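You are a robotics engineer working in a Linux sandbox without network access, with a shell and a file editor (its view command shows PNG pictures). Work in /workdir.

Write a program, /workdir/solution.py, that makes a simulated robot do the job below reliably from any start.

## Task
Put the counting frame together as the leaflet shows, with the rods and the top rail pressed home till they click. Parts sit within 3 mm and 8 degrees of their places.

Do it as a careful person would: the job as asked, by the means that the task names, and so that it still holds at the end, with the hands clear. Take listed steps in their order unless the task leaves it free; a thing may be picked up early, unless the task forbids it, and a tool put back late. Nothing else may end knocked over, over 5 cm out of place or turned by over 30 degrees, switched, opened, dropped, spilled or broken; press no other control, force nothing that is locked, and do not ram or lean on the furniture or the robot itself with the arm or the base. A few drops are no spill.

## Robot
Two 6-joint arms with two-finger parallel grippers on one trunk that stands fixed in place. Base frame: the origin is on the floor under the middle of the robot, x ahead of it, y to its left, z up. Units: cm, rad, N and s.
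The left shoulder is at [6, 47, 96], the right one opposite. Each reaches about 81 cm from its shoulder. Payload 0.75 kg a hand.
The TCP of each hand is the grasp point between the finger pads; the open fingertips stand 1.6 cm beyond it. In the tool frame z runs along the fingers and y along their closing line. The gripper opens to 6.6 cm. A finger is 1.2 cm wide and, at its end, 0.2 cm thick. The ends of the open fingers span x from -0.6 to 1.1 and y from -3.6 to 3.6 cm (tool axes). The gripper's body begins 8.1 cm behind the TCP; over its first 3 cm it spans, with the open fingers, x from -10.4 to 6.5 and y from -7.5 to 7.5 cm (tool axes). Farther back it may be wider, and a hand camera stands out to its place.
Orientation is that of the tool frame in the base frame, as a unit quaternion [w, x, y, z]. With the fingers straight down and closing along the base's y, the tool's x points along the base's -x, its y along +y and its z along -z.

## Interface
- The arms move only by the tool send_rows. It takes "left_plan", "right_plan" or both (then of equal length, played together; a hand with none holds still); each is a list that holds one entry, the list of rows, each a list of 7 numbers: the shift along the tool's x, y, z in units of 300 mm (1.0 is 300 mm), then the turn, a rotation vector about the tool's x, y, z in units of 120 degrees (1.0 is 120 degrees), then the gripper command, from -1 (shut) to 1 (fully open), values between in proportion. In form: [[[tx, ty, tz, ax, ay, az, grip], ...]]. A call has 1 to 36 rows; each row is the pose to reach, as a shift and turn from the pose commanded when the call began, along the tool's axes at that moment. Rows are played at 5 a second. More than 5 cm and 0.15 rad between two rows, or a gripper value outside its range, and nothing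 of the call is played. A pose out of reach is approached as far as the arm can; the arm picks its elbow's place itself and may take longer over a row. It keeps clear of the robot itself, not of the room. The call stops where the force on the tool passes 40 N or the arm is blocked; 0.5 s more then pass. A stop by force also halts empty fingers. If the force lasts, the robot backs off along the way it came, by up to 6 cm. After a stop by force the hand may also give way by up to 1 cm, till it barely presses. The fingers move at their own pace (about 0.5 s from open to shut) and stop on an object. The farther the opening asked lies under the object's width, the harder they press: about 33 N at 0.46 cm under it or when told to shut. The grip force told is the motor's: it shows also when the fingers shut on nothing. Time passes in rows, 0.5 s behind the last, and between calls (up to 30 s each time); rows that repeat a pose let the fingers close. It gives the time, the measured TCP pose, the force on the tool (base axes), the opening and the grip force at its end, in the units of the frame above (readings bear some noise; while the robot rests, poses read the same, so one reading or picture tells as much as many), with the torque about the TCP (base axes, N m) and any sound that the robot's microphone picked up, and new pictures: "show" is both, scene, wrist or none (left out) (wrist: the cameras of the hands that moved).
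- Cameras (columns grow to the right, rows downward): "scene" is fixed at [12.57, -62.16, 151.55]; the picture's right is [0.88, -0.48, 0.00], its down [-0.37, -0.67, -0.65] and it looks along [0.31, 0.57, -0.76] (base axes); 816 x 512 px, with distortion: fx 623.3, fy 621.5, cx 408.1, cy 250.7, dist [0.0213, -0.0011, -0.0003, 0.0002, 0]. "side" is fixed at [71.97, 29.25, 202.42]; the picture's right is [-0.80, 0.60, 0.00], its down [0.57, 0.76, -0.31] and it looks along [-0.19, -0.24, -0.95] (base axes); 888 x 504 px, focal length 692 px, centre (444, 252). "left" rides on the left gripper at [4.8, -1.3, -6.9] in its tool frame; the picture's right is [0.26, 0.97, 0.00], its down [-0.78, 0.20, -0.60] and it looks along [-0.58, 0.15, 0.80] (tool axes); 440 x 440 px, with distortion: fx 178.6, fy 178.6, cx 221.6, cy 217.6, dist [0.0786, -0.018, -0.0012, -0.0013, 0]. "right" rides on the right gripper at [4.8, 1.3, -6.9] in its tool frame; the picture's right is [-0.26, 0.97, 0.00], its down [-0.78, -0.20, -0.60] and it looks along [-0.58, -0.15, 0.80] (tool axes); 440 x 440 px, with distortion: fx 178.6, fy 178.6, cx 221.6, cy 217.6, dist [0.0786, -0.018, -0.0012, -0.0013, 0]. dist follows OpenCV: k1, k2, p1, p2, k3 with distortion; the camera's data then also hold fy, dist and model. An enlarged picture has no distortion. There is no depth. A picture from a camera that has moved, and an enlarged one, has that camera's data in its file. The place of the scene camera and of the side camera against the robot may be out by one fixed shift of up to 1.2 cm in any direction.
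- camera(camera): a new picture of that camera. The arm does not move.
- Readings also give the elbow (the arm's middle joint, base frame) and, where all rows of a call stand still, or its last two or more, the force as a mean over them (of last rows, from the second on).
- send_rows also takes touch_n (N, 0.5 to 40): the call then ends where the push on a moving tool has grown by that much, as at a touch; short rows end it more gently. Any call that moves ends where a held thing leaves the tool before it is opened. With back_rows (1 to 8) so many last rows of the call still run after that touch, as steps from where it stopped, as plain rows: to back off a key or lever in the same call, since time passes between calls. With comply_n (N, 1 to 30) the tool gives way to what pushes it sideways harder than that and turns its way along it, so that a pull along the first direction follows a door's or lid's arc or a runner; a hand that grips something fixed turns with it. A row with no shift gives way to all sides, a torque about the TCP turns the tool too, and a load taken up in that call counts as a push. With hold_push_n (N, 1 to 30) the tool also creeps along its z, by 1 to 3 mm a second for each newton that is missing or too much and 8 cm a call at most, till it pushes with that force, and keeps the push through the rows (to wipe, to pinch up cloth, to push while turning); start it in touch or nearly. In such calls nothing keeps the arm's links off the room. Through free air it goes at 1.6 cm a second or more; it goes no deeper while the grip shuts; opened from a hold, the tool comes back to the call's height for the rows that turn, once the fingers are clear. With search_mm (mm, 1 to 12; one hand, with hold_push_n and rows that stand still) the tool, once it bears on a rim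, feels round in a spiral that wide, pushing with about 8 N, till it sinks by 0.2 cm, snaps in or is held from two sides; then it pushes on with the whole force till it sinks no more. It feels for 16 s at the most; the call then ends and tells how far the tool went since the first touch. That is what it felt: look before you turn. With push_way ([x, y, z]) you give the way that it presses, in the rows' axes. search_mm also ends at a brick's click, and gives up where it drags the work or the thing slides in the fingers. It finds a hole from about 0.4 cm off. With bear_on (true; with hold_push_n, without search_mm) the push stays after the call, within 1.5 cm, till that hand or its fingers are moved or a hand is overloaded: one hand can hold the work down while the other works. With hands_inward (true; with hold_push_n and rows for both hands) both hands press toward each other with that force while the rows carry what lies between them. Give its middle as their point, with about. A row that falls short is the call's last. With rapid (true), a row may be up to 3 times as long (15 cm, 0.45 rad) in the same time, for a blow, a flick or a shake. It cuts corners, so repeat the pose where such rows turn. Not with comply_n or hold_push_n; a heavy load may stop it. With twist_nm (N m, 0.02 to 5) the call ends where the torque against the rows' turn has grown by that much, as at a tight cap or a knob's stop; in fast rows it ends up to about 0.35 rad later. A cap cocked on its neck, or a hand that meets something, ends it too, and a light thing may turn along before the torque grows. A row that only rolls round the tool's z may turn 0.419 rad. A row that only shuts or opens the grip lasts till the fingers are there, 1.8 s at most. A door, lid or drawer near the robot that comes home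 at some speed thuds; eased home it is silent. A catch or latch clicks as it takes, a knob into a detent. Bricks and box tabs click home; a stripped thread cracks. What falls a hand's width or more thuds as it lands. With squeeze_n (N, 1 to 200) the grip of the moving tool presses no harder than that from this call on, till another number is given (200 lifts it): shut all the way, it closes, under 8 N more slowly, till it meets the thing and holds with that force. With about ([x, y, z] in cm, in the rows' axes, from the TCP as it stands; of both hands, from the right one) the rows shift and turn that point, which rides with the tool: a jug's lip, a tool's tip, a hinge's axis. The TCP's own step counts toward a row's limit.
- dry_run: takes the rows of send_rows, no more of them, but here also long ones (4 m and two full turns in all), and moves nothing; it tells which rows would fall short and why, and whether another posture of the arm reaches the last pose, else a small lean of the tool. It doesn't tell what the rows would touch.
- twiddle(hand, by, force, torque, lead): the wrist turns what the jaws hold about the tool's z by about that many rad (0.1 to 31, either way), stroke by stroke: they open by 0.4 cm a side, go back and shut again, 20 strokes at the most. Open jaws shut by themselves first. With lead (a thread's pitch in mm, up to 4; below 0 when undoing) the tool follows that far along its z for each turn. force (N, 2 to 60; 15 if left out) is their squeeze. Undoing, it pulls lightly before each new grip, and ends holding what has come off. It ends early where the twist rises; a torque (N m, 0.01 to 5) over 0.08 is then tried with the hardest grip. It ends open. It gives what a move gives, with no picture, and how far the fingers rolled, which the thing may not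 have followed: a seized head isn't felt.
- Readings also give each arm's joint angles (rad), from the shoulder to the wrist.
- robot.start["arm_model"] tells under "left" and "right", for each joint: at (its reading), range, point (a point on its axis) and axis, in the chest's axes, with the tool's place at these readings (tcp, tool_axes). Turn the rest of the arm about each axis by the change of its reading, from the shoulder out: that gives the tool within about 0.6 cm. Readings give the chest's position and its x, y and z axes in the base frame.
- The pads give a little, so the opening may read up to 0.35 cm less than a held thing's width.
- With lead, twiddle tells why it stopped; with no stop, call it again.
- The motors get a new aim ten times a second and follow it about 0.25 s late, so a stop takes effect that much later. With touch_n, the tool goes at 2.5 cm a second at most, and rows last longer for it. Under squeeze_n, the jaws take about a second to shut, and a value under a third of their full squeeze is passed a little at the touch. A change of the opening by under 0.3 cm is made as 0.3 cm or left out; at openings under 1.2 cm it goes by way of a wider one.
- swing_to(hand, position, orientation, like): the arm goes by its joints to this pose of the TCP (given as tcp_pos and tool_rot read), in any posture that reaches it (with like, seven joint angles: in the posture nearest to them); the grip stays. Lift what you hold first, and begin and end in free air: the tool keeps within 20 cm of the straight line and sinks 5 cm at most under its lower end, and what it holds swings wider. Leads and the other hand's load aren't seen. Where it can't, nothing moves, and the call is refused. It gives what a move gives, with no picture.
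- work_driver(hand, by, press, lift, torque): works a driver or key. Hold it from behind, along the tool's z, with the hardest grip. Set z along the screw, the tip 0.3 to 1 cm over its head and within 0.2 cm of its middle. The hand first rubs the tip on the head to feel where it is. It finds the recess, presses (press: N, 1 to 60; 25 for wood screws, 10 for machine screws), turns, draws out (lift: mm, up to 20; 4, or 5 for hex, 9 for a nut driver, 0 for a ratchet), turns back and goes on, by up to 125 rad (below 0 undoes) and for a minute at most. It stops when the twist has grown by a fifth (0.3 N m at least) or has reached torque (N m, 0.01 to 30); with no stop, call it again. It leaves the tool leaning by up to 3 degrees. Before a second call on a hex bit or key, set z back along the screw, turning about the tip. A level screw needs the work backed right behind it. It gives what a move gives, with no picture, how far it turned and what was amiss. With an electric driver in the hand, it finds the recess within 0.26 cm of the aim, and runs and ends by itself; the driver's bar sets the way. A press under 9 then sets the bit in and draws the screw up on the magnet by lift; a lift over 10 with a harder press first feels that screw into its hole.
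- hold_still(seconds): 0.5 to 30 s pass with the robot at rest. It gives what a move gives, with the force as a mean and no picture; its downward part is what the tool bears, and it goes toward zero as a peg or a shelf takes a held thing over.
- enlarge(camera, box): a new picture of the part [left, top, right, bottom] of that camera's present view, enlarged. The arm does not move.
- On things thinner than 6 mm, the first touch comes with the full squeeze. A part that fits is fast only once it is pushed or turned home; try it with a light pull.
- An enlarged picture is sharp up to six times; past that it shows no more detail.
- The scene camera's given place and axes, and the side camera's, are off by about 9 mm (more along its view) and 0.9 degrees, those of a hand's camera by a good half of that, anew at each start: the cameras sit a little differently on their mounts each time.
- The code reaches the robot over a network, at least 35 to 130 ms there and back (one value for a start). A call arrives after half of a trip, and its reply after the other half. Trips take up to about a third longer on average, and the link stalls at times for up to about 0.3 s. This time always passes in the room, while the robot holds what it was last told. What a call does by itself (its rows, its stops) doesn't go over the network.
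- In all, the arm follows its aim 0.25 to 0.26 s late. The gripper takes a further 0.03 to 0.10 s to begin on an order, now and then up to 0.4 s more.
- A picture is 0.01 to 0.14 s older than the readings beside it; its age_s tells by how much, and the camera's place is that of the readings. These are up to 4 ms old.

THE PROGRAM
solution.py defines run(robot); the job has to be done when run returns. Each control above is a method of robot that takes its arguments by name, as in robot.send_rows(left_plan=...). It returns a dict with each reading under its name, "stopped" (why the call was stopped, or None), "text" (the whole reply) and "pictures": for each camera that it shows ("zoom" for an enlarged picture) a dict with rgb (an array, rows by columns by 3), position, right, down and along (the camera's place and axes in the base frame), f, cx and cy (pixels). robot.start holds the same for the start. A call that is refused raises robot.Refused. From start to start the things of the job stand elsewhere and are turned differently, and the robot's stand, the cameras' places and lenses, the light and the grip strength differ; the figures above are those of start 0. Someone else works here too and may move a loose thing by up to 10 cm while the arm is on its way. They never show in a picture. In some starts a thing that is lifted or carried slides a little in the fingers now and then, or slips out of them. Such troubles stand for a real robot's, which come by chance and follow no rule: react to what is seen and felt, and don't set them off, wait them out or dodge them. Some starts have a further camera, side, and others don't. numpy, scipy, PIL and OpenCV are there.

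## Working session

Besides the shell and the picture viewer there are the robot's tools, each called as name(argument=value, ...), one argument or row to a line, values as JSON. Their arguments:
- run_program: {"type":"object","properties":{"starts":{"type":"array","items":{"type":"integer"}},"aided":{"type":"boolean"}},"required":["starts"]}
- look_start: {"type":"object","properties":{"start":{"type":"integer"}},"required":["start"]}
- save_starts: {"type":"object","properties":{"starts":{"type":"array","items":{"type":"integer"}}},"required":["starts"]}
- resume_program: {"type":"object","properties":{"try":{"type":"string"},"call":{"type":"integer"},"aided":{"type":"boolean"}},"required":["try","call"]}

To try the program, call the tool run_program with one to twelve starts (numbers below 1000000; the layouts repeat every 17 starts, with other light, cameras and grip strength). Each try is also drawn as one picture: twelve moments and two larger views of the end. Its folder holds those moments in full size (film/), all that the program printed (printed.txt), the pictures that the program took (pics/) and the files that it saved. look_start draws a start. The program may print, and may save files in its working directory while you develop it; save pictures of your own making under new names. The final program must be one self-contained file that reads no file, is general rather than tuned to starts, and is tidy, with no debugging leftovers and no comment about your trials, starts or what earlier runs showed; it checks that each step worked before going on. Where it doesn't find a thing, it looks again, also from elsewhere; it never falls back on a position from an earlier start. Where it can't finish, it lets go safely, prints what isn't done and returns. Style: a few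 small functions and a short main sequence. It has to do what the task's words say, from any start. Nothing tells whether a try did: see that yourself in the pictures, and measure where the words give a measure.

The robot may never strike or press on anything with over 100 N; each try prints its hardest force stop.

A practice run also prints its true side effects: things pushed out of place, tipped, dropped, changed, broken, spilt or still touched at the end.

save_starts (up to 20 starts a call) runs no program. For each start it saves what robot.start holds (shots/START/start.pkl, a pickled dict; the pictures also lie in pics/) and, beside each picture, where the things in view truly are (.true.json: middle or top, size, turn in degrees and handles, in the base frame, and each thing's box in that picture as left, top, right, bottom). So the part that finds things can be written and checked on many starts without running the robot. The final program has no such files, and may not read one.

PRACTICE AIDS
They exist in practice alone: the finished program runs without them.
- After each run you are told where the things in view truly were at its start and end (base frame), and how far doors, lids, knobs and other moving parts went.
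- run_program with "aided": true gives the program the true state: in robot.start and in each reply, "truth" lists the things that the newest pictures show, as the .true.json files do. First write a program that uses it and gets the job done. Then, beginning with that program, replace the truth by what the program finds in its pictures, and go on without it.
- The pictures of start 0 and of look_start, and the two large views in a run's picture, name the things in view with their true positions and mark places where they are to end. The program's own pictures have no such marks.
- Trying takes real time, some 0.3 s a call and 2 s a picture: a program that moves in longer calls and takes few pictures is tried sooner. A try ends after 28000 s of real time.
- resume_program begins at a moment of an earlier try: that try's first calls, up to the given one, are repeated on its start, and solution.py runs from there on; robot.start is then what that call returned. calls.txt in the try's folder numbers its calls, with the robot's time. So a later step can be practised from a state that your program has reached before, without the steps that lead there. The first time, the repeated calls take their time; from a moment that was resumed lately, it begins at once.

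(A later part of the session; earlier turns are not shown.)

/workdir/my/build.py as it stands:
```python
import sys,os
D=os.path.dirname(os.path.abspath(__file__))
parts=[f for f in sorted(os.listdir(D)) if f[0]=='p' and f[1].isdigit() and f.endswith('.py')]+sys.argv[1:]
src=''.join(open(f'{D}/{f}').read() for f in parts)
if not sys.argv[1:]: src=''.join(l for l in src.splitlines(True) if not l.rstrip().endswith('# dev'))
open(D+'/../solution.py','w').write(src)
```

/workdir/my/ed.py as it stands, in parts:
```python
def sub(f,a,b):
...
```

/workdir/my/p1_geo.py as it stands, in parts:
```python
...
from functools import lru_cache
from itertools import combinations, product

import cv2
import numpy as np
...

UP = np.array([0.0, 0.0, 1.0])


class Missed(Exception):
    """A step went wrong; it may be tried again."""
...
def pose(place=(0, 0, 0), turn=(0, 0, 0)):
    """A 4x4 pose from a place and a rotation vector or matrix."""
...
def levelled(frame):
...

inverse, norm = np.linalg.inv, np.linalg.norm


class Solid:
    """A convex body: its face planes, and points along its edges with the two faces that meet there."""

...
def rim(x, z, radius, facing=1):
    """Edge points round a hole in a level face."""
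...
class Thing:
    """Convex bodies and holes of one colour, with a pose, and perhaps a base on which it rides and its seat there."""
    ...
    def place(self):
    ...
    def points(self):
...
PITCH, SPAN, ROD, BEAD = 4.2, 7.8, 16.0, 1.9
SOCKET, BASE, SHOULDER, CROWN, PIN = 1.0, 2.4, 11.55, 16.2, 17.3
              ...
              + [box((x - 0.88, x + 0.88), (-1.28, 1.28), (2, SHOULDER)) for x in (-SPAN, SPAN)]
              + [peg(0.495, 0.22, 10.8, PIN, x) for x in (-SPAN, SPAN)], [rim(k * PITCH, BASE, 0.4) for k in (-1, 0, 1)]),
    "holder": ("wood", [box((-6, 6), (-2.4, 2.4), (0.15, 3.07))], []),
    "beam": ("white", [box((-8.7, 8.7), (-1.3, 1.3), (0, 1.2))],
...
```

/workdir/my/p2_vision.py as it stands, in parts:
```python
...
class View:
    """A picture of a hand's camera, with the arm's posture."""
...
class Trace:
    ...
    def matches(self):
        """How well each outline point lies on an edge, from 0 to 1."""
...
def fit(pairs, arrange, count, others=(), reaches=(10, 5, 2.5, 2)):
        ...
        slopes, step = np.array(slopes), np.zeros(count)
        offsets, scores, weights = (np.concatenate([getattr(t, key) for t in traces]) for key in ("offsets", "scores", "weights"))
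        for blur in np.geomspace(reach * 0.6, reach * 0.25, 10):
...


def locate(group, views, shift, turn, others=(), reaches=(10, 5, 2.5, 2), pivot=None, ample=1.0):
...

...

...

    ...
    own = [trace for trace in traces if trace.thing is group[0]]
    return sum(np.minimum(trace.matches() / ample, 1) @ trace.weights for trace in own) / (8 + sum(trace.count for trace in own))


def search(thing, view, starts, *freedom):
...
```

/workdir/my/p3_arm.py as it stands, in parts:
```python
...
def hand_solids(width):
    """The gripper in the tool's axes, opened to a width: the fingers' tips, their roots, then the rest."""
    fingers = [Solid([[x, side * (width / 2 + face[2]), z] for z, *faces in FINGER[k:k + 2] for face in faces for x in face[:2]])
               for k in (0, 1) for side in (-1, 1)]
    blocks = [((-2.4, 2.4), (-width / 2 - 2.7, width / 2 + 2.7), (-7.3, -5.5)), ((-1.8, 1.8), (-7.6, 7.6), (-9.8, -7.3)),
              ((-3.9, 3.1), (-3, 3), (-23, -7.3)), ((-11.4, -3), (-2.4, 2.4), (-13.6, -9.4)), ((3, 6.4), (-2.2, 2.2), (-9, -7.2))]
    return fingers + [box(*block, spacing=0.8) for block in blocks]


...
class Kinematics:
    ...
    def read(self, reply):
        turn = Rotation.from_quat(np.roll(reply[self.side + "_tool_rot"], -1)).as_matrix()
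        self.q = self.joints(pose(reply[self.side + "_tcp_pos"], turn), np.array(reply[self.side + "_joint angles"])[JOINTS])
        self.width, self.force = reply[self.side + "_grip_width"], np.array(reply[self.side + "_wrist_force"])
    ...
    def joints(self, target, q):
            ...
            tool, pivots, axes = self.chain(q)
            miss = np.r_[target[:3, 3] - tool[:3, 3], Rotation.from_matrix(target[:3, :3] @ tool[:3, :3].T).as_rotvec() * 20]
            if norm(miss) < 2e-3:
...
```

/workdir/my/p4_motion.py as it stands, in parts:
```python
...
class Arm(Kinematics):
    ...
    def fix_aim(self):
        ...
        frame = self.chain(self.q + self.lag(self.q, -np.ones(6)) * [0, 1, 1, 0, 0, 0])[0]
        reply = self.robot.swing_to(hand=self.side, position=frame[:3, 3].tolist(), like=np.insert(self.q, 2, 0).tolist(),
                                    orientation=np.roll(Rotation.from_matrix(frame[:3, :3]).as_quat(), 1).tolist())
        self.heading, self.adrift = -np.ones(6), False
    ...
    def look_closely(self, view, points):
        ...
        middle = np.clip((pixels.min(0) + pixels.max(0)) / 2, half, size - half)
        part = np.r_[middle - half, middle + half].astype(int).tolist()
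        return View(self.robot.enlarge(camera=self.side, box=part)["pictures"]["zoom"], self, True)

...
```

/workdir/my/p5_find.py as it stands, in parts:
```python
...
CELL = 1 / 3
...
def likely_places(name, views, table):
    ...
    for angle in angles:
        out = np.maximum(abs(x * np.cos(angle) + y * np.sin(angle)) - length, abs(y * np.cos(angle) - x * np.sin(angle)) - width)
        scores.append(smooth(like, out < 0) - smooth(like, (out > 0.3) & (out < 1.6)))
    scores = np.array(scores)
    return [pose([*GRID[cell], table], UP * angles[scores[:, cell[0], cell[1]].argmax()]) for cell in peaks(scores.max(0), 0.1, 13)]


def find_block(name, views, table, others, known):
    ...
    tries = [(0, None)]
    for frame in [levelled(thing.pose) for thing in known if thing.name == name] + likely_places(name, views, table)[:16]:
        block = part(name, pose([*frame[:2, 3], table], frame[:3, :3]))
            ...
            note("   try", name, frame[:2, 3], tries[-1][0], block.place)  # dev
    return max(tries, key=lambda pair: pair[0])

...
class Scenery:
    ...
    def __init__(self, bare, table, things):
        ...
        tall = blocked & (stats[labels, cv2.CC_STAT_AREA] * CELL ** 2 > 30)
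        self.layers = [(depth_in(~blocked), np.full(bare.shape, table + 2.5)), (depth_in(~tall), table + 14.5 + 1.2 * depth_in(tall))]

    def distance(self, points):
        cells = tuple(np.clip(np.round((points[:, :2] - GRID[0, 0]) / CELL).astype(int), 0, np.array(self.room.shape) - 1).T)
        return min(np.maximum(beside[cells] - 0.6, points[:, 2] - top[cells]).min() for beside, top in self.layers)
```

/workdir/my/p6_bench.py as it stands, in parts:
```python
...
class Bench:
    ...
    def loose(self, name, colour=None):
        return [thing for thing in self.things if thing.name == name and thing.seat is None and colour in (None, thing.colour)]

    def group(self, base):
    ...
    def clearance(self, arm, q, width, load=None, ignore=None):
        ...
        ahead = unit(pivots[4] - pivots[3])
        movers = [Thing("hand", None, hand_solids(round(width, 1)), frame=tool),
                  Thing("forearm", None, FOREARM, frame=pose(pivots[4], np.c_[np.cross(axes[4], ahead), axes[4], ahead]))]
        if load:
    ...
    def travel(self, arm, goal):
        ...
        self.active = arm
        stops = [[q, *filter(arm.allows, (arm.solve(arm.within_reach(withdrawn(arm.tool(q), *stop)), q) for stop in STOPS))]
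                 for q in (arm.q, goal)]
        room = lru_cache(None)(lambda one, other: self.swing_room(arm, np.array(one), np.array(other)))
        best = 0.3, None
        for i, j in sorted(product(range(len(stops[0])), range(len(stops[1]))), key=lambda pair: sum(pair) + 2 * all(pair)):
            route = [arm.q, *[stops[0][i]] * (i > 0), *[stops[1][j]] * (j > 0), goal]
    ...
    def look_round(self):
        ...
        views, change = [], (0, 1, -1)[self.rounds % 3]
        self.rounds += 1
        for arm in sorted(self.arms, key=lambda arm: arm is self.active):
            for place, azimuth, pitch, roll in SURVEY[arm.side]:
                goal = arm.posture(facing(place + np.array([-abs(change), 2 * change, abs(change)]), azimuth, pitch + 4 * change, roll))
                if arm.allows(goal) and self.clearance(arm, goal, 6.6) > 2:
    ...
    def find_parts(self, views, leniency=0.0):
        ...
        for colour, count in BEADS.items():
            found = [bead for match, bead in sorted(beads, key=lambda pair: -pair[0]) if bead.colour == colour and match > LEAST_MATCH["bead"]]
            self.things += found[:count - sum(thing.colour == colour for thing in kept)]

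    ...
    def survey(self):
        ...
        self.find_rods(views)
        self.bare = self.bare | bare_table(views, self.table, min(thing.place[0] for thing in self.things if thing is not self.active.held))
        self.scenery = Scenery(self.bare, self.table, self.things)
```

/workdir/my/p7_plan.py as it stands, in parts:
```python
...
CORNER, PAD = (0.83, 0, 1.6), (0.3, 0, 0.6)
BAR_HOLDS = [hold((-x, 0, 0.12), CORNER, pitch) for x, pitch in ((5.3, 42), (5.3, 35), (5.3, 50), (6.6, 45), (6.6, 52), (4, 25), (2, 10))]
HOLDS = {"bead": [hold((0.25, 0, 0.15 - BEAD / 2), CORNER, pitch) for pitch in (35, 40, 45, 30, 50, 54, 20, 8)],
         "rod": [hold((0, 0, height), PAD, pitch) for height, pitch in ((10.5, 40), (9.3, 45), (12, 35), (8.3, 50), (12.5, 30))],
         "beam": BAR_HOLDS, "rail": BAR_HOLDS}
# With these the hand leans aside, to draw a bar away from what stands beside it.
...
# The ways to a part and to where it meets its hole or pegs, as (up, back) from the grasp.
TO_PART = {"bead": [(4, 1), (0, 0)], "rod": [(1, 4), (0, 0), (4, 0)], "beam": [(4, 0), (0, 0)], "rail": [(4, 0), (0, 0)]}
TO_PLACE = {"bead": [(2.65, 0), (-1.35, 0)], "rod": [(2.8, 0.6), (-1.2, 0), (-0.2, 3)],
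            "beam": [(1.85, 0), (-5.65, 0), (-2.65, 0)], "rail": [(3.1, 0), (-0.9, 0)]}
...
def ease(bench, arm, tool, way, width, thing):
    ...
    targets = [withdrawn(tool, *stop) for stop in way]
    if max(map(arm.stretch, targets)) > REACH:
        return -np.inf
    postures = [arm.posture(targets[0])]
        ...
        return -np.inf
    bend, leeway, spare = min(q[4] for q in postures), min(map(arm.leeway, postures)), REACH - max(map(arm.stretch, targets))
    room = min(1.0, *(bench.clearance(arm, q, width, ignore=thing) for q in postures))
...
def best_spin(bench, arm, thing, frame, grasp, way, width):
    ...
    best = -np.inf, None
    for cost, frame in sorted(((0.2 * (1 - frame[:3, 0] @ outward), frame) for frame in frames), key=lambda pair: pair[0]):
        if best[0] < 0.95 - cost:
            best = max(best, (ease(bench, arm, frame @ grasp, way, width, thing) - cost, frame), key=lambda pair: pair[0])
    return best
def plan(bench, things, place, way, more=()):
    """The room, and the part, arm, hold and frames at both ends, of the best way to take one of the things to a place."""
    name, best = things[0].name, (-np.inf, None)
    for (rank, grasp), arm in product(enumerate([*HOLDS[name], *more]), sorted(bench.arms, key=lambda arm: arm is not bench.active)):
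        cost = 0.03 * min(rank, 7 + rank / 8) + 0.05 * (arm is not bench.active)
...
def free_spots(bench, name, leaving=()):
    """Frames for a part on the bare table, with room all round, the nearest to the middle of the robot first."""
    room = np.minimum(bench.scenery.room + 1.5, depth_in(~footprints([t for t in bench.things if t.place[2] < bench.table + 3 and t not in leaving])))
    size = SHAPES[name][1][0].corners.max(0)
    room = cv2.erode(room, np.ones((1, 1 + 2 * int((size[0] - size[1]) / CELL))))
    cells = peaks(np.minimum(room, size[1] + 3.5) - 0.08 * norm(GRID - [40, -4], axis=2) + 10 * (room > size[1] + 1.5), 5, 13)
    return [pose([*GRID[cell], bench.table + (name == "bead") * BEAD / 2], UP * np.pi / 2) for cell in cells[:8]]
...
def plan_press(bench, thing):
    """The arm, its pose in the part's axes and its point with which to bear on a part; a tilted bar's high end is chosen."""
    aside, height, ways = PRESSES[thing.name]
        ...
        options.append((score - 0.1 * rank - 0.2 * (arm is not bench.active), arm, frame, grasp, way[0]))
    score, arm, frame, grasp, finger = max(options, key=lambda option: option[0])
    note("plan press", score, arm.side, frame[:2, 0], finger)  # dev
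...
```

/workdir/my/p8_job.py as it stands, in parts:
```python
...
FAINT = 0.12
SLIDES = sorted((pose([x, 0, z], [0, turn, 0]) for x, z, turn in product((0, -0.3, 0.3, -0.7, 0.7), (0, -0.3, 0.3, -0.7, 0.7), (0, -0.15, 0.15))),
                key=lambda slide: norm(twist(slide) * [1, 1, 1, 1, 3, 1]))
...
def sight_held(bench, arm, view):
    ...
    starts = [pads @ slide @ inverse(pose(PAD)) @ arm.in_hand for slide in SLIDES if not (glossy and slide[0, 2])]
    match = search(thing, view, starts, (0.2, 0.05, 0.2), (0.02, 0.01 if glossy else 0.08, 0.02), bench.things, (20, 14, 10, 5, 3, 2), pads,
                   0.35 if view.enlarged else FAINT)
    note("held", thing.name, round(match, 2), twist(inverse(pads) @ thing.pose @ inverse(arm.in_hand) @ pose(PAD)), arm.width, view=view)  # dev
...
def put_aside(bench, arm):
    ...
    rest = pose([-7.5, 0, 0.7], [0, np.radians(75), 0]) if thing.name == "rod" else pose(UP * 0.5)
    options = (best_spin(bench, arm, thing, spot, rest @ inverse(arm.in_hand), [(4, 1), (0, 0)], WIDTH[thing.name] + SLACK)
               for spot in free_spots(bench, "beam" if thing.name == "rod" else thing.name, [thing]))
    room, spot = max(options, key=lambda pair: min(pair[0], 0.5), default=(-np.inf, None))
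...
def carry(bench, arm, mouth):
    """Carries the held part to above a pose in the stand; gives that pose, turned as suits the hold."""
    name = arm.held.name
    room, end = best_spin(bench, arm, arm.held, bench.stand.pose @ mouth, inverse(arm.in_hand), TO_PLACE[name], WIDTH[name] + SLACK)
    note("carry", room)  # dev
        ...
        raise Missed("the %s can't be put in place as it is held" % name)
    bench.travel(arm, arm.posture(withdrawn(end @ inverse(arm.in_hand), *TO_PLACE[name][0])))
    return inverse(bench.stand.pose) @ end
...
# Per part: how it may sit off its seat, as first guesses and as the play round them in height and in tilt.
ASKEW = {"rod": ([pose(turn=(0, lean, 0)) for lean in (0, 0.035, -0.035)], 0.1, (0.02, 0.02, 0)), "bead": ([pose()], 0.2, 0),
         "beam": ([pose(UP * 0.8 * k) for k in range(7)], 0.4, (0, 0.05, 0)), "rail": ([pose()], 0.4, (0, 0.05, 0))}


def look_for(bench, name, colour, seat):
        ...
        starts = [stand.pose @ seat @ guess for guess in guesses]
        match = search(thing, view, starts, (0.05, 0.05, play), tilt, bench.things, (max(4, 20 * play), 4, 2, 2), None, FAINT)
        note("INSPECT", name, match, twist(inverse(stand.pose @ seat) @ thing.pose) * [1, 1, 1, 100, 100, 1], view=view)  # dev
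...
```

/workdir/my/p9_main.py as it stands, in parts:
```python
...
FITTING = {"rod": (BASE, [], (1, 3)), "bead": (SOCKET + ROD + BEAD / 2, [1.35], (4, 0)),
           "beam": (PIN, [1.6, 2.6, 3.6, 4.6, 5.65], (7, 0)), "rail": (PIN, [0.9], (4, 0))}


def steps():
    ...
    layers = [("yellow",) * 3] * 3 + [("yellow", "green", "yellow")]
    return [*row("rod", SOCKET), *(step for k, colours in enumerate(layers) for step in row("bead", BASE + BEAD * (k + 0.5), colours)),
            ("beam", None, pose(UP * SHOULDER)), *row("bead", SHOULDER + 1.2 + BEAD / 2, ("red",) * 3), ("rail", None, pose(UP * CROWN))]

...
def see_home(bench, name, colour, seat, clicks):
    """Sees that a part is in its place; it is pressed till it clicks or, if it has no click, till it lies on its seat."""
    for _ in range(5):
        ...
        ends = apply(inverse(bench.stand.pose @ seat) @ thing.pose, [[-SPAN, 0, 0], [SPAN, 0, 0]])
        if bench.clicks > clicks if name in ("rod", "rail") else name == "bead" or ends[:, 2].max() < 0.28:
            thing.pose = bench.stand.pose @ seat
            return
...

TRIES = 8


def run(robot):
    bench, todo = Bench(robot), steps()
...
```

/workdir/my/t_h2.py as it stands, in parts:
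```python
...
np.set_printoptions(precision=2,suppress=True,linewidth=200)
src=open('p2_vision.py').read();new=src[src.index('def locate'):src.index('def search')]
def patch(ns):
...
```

```bash
cd /workdir/my && cp ../solution.py /tmp/before.py && cat > /tmp/wrap.py <<'EOF'
from ed import sub
f='p1_geo.py'
sub(f,'''for x in (-SPAN, SPAN)], [rim(k * PITCH, BASE, 0.4) for k in (-1, 0, 1)]),''','''for x in (-SPAN, SPAN)],
              [rim(k * PITCH, BASE, 0.4) for k in (-1, 0, 1)]),''')
f='p2_vision.py'
sub(f,'''        offsets, scores, weights = (np.concatenate([getattr(t, key) for t in traces]) for key in ("offsets", "scores", "weights"))''',
'''        offsets, scores, weights = (np.concatenate([getattr(trace, key) for trace in traces])
                                    for key in ("offsets", "scores", "weights"))''')
sub(f,'''    return sum(np.minimum(trace.matches() / ample, 1) @ trace.weights for trace in own) / (8 + sum(trace.count for trace in own))''',
'''    on_edges = sum(np.minimum(trace.matches() / ample, 1) @ trace.weights for trace in own)
    return on_edges / (8 + sum(trace.count for trace in own))''')
f='p3_arm.py'
sub(f,'''    fingers = [Solid([[x, side * (width / 2 + face[2]), z] for z, *faces in FINGER[k:k + 2] for face in faces for x in face[:2]])
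               for k in (0, 1) for side in (-1, 1)]
    blocks = [((-2.4, 2.4), (-width / 2 - 2.7, width / 2 + 2.7), (-7.3, -5.5)), ((-1.8, 1.8), (-7.6, 7.6), (-9.8, -7.3)),
              ((-3.9, 3.1), (-3, 3), (-23, -7.3)), ((-11.4, -3), (-2.4, 2.4), (-13.6, -9.4)), ((3, 6.4), (-2.2, 2.2), (-9, -7.2))]''',
'''    fingers = [Solid([[x, side * (width / 2 + face[2]), z]
                      for z, *faces in FINGER[k:k + 2] for face in faces for x in face[:2]])
               for k in (0, 1) for side in (-1, 1)]
    blocks = [((-2.4, 2.4), (-width / 2 - 2.7, width / 2 + 2.7), (-7.3, -5.5)),
              ((-1.8, 1.8), (-7.6, 7.6), (-9.8, -7.3)), ((-3.9, 3.1), (-3, 3), (-23, -7.3)),
              ((-11.4, -3), (-2.4, 2.4), (-13.6, -9.4)), ((3, 6.4), (-2.2, 2.2), (-9, -7.2))]''')
sub(f,'''        self.q = self.joints(pose(reply[self.side + "_tcp_pos"], turn), np.array(reply[self.side + "_joint angles"])[JOINTS])''',
'''        angles = np.array(reply[self.side + "_joint angles"])[JOINTS]
        self.q = self.joints(pose(reply[self.side + "_tcp_pos"], turn), angles)''')
sub(f,'''            miss = np.r_[target[:3, 3] - tool[:3, 3], Rotation.from_matrix(target[:3, :3] @ tool[:3, :3].T).as_rotvec() * 20]''',
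'''            turn = Rotation.from_matrix(target[:3, :3] @ tool[:3, :3].T).as_rotvec()
            miss = np.r_[target[:3, 3] - tool[:3, 3], turn * 20]''')
f='p4_motion.py'
sub(f,'''        reply = self.robot.swing_to(hand=self.side, position=frame[:3, 3].tolist(), like=np.insert(self.q, 2, 0).tolist(),
                                    orientation=np.roll(Rotation.from_matrix(frame[:3, :3]).as_quat(), 1).tolist())''',
'''        turn = np.roll(Rotation.from_matrix(frame[:3, :3]).as_quat(), 1)
        reply = self.robot.swing_to(hand=self.side, position=frame[:3, 3].tolist(), orientation=turn.tolist(),
                                    like=np.insert(self.q, 2, 0).tolist())''')
sub(f,'''        part = np.r_[middle - half, middle + half].astype(int).tolist()
        return View(self.robot.enlarge(camera=self.side, box=part)''','''        window = np.r_[middle - half, middle + half].astype(int).tolist()
        return View(self.robot.enlarge(camera=self.side, box=window)''')
f='p5_find.py'
sub(f,'''        out = np.maximum(abs(x * np.cos(angle) + y * np.sin(angle)) - length, abs(y * np.cos(angle) - x * np.sin(angle)) - width)''',
'''        out = np.maximum(abs(x * np.cos(angle) + y * np.sin(angle)) - length,
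                         abs(y * np.cos(angle) - x * np.sin(angle)) - width)''')
sub(f,'''    return [pose([*GRID[cell], table], UP * angles[scores[:, cell[0], cell[1]].argmax()]) for cell in peaks(scores.max(0), 0.1, 13)]''',
'''    return [pose([*GRID[cell], table], UP * angles[scores[:, cell[0], cell[1]].argmax()])
            for cell in peaks(scores.max(0), 0.1, 13)]''')
sub(f,'''    for frame in [levelled(thing.pose) for thing in known if thing.name == name] + likely_places(name, views, table)[:16]:''',
'''    last_seen = [levelled(thing.pose) for thing in known if thing.name == name]
    for frame in last_seen + likely_places(name, views, table)[:16]:''')
sub(f,'''        self.layers = [(depth_in(~blocked), np.full(bare.shape, table + 2.5)), (depth_in(~tall), table + 14.5 + 1.2 * depth_in(tall))]''',
'''        self.layers = [(depth_in(~blocked), np.full(bare.shape, table + 2.5)),
                       (depth_in(~tall), table + 14.5 + 1.2 * depth_in(tall))]''')
sub(f,'''        cells = tuple(np.clip(np.round((points[:, :2] - GRID[0, 0]) / CELL).astype(int), 0, np.array(self.room.shape) - 1).T)''',
'''        cells = np.round((points[:, :2] - GRID[0, 0]) / CELL).astype(int)
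        cells = tuple(np.clip(cells, 0, np.array(self.room.shape) - 1).T)''')
f='p6_bench.py'
sub(f,'''        return [thing for thing in self.things if thing.name == name and thing.seat is None and colour in (None, thing.colour)]''',
'''        return [thing for thing in self.things
                if thing.name == name and thing.seat is None and colour in (None, thing.colour)]''')
sub(f,'''        movers = [Thing("hand", None, hand_solids(round(width, 1)), frame=tool),
                  Thing("forearm", None, FOREARM, frame=pose(pivots[4], np.c_[np.cross(axes[4], ahead), axes[4], ahead]))]''',
'''        wrist = pose(pivots[4], np.c_[np.cross(axes[4], ahead), axes[4], ahead])
        movers = [Thing("hand", None, hand_solids(round(width, 1)), frame=tool),
                  Thing("forearm", None, FOREARM, frame=wrist)]''')
sub(f,'''        stops = [[q, *filter(arm.allows, (arm.solve(arm.within_reach(withdrawn(arm.tool(q), *stop)), q) for stop in STOPS))]
                 for q in (arm.q, goal)]''','''        stops = [[q, *filter(arm.allows, (arm.solve(arm.within_reach(withdrawn(arm.tool(q), *stop)), q)
                                          for stop in STOPS))] for q in (arm.q, goal)]''')
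sub(f,'''        for i, j in sorted(product(range(len(stops[0])), range(len(stops[1]))), key=lambda pair: sum(pair) + 2 * all(pair)):''',
'''        for i, j in sorted(np.ndindex(*map(len, stops)), key=lambda pair: sum(pair) + 2 * all(pair)):''')
sub(f,'''        self.rounds += 1
''','''        shift = np.array([-abs(change), 2 * change, abs(change)])
        self.rounds += 1
''')
sub(f,'''facing(place + np.array([-abs(change), 2 * change, abs(change)]), azimuth''','''facing(place + shift, azimuth''')
sub(f,'''            found = [bead for match, bead in sorted(beads, key=lambda pair: -pair[0]) if bead.colour == colour and match > LEAST_MATCH["bead"]]''',
'''            found = [bead for match, bead in sorted(beads, key=lambda pair: -pair[0])
                     if bead.colour == colour and match > LEAST_MATCH["bead"]]''')
sub(f,'''        self.bare = self.bare | bare_table(views, self.table, min(thing.place[0] for thing in self.things if thing is not self.active.held))''',
'''        front = min(thing.place[0] for thing in self.things if thing is not self.active.held)
        self.bare = self.bare | bare_table(views, self.table, front)''')
f='p7_plan.py'
sub(f,'''BAR_HOLDS = [hold((-x, 0, 0.12), CORNER, pitch) for x, pitch in ((5.3, 42), (5.3, 35), (5.3, 50), (6.6, 45), (6.6, 52), (4, 25), (2, 10))]''',
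'''BAR_HOLDS = [hold((-x, 0, 0.12), CORNER, pitch)
             for x, pitch in ((5.3, 42), (5.3, 35), (5.3, 50), (6.6, 45), (6.6, 52), (4, 25), (2, 10))]''')
sub(f,'''         "rod": [hold((0, 0, height), PAD, pitch) for height, pitch in''','''         "rod": [hold((0, 0, height), PAD, pitch)
                 for height, pitch in''')
sub(f,'''TO_PART = {"bead": [(4, 1), (0, 0)], "rod": [(1, 4), (0, 0), (4, 0)], "beam": [(4, 0), (0, 0)], "rail": [(4, 0), (0, 0)]}''',
'''TO_PART = {"bead": [(4, 1), (0, 0)], "rod": [(1, 4), (0, 0), (4, 0)],
           "beam": [(4, 0), (0, 0)], "rail": [(4, 0), (0, 0)]}''')
sub(f,'''    bend, leeway, spare = min(q[4] for q in postures), min(map(arm.leeway, postures)), REACH - max(map(arm.stretch, targets))''',
'''    bend, leeway = min(q[4] for q in postures), min(map(arm.leeway, postures))''')
sub(f,'''    if max(map(arm.stretch, targets)) > REACH:
''','''    spare = REACH - max(map(arm.stretch, targets))
    if spare < 0:
''')
sub(f,'''    for cost, frame in sorted(((0.2 * (1 - frame[:3, 0] @ outward), frame) for frame in frames), key=lambda pair: pair[0]):
        if best[0] < 0.95 - cost:
            best = max(best, (ease(bench, arm, frame @ grasp, way, width, thing) - cost, frame), key=lambda pair: pair[0])''',
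'''    for cost, frame in sorted(((0.2 * (1 - frame[:3, 0] @ outward), frame) for frame in frames), key=FIRST):
        if best[0] < 0.95 - cost:
            best = max(best, (ease(bench, arm, frame @ grasp, way, width, thing) - cost, frame), key=FIRST)''')
sub(f,'''    """The room, and the part, arm, hold and frames at both ends, of the best way to take one of the things to a place."""
    name, best = things[0].name, (-np.inf, None)
    for (rank, grasp), arm in product(enumerate([*HOLDS[name], *more]), sorted(bench.arms, key=lambda arm: arm is not bench.active)):''',
'''    """The best way to take one of the things to a place: its room, then the part, arm, hold and both ends' frames."""
    name, best = things[0].name, (-np.inf, None)
    arms = sorted(bench.arms, key=lambda arm: arm is not bench.active)
    for (rank, grasp), arm in product(enumerate([*HOLDS[name], *more]), arms):''')
sub(f,'''    room = np.minimum(bench.scenery.room + 1.5, depth_in(~footprints([t for t in bench.things if t.place[2] < bench.table + 3 and t not in leaving])))''',
'''    staying = [thing for thing in bench.things if thing.place[2] < bench.table + 3 and thing not in leaving]
    room = np.minimum(bench.scenery.room + 1.5, depth_in(~footprints(staying)))''')
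sub(f,'''    cells = peaks(np.minimum(room, size[1] + 3.5) - 0.08 * norm(GRID - [40, -4], axis=2) + 10 * (room > size[1] + 1.5), 5, 13)''',
'''    score = np.minimum(room, size[1] + 3.5) - 0.08 * norm(GRID - [40, -4], axis=2) + 10 * (room > size[1] + 1.5)
    cells = peaks(score, 5, 13)''')
sub(f,'''    """The arm, its pose in the part's axes and its point with which to bear on a part; a tilted bar's high end is chosen."""''',
'''    """The arm, its pose in the part's axes and its point that bears on a part, or on a tilted bar's high end."""''')
f='p8_job.py'
sub(f,'''SLIDES = sorted((pose([x, 0, z], [0, turn, 0]) for x, z, turn in product((0, -0.3, 0.3, -0.7, 0.7), (0, -0.3, 0.3, -0.7, 0.7), (0, -0.15, 0.15))),''',
'''SHIFTS = (0, -0.3, 0.3, -0.7, 0.7)
SLIDES = sorted((pose([x, 0, z], [0, turn, 0]) for x, z, turn in product(SHIFTS, SHIFTS, (0, -0.15, 0.15))),''')
sub(f,'''(0.02, 0.01 if glossy else 0.08, 0.02), bench.things, (20, 14, 10, 5, 3, 2), pads,
                   0.35 if view.enlarged else FAINT)''','''(0.02, 0.01 if glossy else 0.08, 0.02), bench.things,
                   (20, 14, 10, 5, 3, 2), pads, 0.35 if view.enlarged else FAINT)''')
sub(f,'''    options = (best_spin(bench, arm, thing, spot, rest @ inverse(arm.in_hand), [(4, 1), (0, 0)], WIDTH[thing.name] + SLACK)
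''','''    grasp = rest @ inverse(arm.in_hand)
    options = (best_spin(bench, arm, thing, spot, grasp, [(4, 1), (0, 0)], WIDTH[thing.name] + SLACK)
''')
sub(f,'''    name = arm.held.name
    room, end = best_spin(bench, arm, arm.held, bench.stand.pose @ mouth, inverse(arm.in_hand), TO_PLACE[name], WIDTH[name] + SLACK)''',
'''    name, grasp = arm.held.name, inverse(arm.in_hand)
    room, end = best_spin(bench, arm, arm.held, bench.stand.pose @ mouth, grasp, TO_PLACE[name], WIDTH[name] + SLACK)''')
sub(f,'''arm.posture(withdrawn(end @ inverse(arm.in_hand), *TO_PLACE[name][0]))''','''arm.posture(withdrawn(end @ grasp, *TO_PLACE[name][0]))''')
sub(f,'''ASKEW = {"rod": ([pose(turn=(0, lean, 0)) for lean in (0, 0.035, -0.035)], 0.1, (0.02, 0.02, 0)), "bead": ([pose()], 0.2, 0),
         "beam": ([pose(UP * 0.8 * k) for k in range(7)], 0.4, (0, 0.05, 0)), "rail": ([pose()], 0.4, (0, 0.05, 0))}''',
'''ASKEW = {"rod": ([pose(turn=(0, lean, 0)) for lean in (0, 0.035, -0.035)], 0.1, (0.02, 0.02, 0)),
         "beam": ([pose(UP * 0.8 * k) for k in range(7)], 0.4, (0, 0.05, 0)),
         "bead": ([pose()], 0.2, 0), "rail": ([pose()], 0.4, (0, 0.05, 0))}''')
sub(f,'''        match = search(thing, view, starts, (0.05, 0.05, play), tilt, bench.things, (max(4, 20 * play), 4, 2, 2), None, FAINT)''',
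'''        reaches = (max(4, 20 * play), 4, 2, 2)
        match = search(thing, view, starts, (0.05, 0.05, play), tilt, bench.things, reaches, None, FAINT)''')
f='p9_main.py'
sub(f,'''    return [*row("rod", SOCKET), *(step for k, colours in enumerate(layers) for step in row("bead", BASE + BEAD * (k + 0.5), colours)),
            ("beam", None, pose(UP * SHOULDER)), *row("bead", SHOULDER + 1.2 + BEAD / 2, ("red",) * 3), ("rail", None, pose(UP * CROWN))]''',
'''    lower_beads = [step for k, colours in enumerate(layers) for step in row("bead", BASE + BEAD * (k + 0.5), colours)]
    upper_beads = row("bead", SHOULDER + 1.2 + BEAD / 2, ("red",) * 3)
    beam, rail = ("beam", None, pose(UP * SHOULDER)), ("rail", None, pose(UP * CROWN))
    return [*row("rod", SOCKET), *lower_beads, beam, *upper_beads, rail]''')
sub(f,'''    """Sees that a part is in its place; it is pressed till it clicks or, if it has no click, till it lies on its seat."""''',
'''    """Sees that a part is in its place; it is pressed till it clicks or, if it has no click, lies on its seat."""''')
sub(f,'''TRIES = 8


def run''','''def run''')
sub(f,'''"rail": (PIN, [0.9], (4, 0))}
''','''"rail": (PIN, [0.9], (4, 0))}
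TRIES = 8
''')
sub(f,'''        if bench.clicks > clicks if name in ("rod", "rail") else name == "bead" or ends[:, 2].max() < 0.28:
''','''        seated = name == "bead" or ends[:, 2].max() < 0.28
        if bench.clicks > clicks if name in ("rod", "rail") else seated:
''')
import glob
for f in glob.glob('p?_*.py'):
    s=open(f).read().replace('key=lambda pair: pair[0]','key=FIRST').replace('key=lambda option: option[0]','key=FIRST'); open(f,'w').write(s)
sub('p1_geo.py','''from itertools import combinations, product
''','''from itertools import combinations, product
from operator import itemgetter
''')
sub('p1_geo.py','''UP = np.array([0.0, 0.0, 1.0])
''','''UP = np.array([0.0, 0.0, 1.0])
FIRST = itemgetter(0)
inverse, norm = np.linalg.inv, np.linalg.norm
''')
sub('p1_geo.py','''inverse, norm = np.linalg.inv, np.linalg.norm


class Solid''','''class Solid''')
EOF
PYTHONPATH=. python /tmp/wrap.py && python build.py && awk 'length>120{print NR": "length}' ../solution.py; grep -n "note(\|# dev\|globals" ../solution.py; wc -l ../solution.py; python - <<'EOF'
import ast,re,collections
src=open('/workdir/solution.py').read(); t=ast.parse(src)
names=collections.Counter(re.findall(r'[A-Za-z_]\w*',src))
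defs=set()
for n in ast.walk(t):
    if isinstance(n,(ast.FunctionDef,ast.ClassDef)): defs.add(n.name)
    if isinstance(n,ast.Name) and isinstance(n.ctx,ast.Store): defs.add(n.id)
    if isinstance(n,ast.Attribute) and isinstance(n.ctx,ast.Store): defs.add(n.attr)
    if isinstance(n,ast.alias): defs.add(n.asname or n.name)
print([d for d in defs if names[d]<2])
# unused locals / args
for fn in ast.walk(t):
    if isinstance(fn,ast.FunctionDef):
        st={n.id for n in ast.walk(fn) if isinstance(n,ast.Name) and isinstance(n.ctx,ast.Store)}|{a.arg for a in fn.args.args}
        ld={n.id for n in ast.walk(fn) if isinstance(n,ast.Name) and isinstance(n.ctx,ast.Load)}
        u=st-ld-{'_','self'}
        if u: print(fn.name,u)
import builtins
top=set(dir(builtins))|defs|{a.arg for n in ast.walk(t) if isinstance(n,ast.arguments) for a in n.args+([n.vararg] if n.vararg else [])}|{n.name for n in ast.walk(t) if isinstance(n,ast.ExceptHandler) and n.name}
print({n.id for n in ast.walk(t) if isinstance(n,ast.Name)}-top)
EOF
cd .. && python -c "import solution; print(len(solution.steps()))"; grep -n "#" solution.py
```

```text
1398 ../solution.py
['run']
set()
20
24:# ---------------------------------------------------------------- geometry
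155:# ---------------------------------------------------------------- the parts
166:# Colour, bodies and holes. Beads are centred on their middle, the rest on their underside.
186:# ---------------------------------------------------------------- seeing
188:# Bounds of log(red / green), log(green / blue) and log brightness, against the table's grey.
349:# ---------------------------------------------------------------- the arms
351:# Sections through a finger from its tip back: z, then (x, x, y) of its inner and of its outer face.
581:# ---------------------------------------------------------------- finding things
799:# ---------------------------------------------------------------- the bench
957:# ---------------------------------------------------------------- choosing a grasp
971:# With these the hand leans aside, to draw a bar away from what stands beside it.
974:# Per part: how far from its middle and how high the shut fingers bear on it, and with which point, pitch and roll.
981:# The ways to a part and to where it meets its hole or pegs, as (up, back) from the grasp.
1076:# ---------------------------------------------------------------- handling the parts
1120:    if thing.name == "rod":  # The picture tells the direction of its tip, but not the distance.
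1279:# Per part: how it may sit off its seat, as first guesses and as the play round them in height and in tilt.
1308:# ---------------------------------------------------------------- the job
1310:# Per part: the height in the stand at which it meets its hole or pegs, how far below it is led on, and the way back.
```

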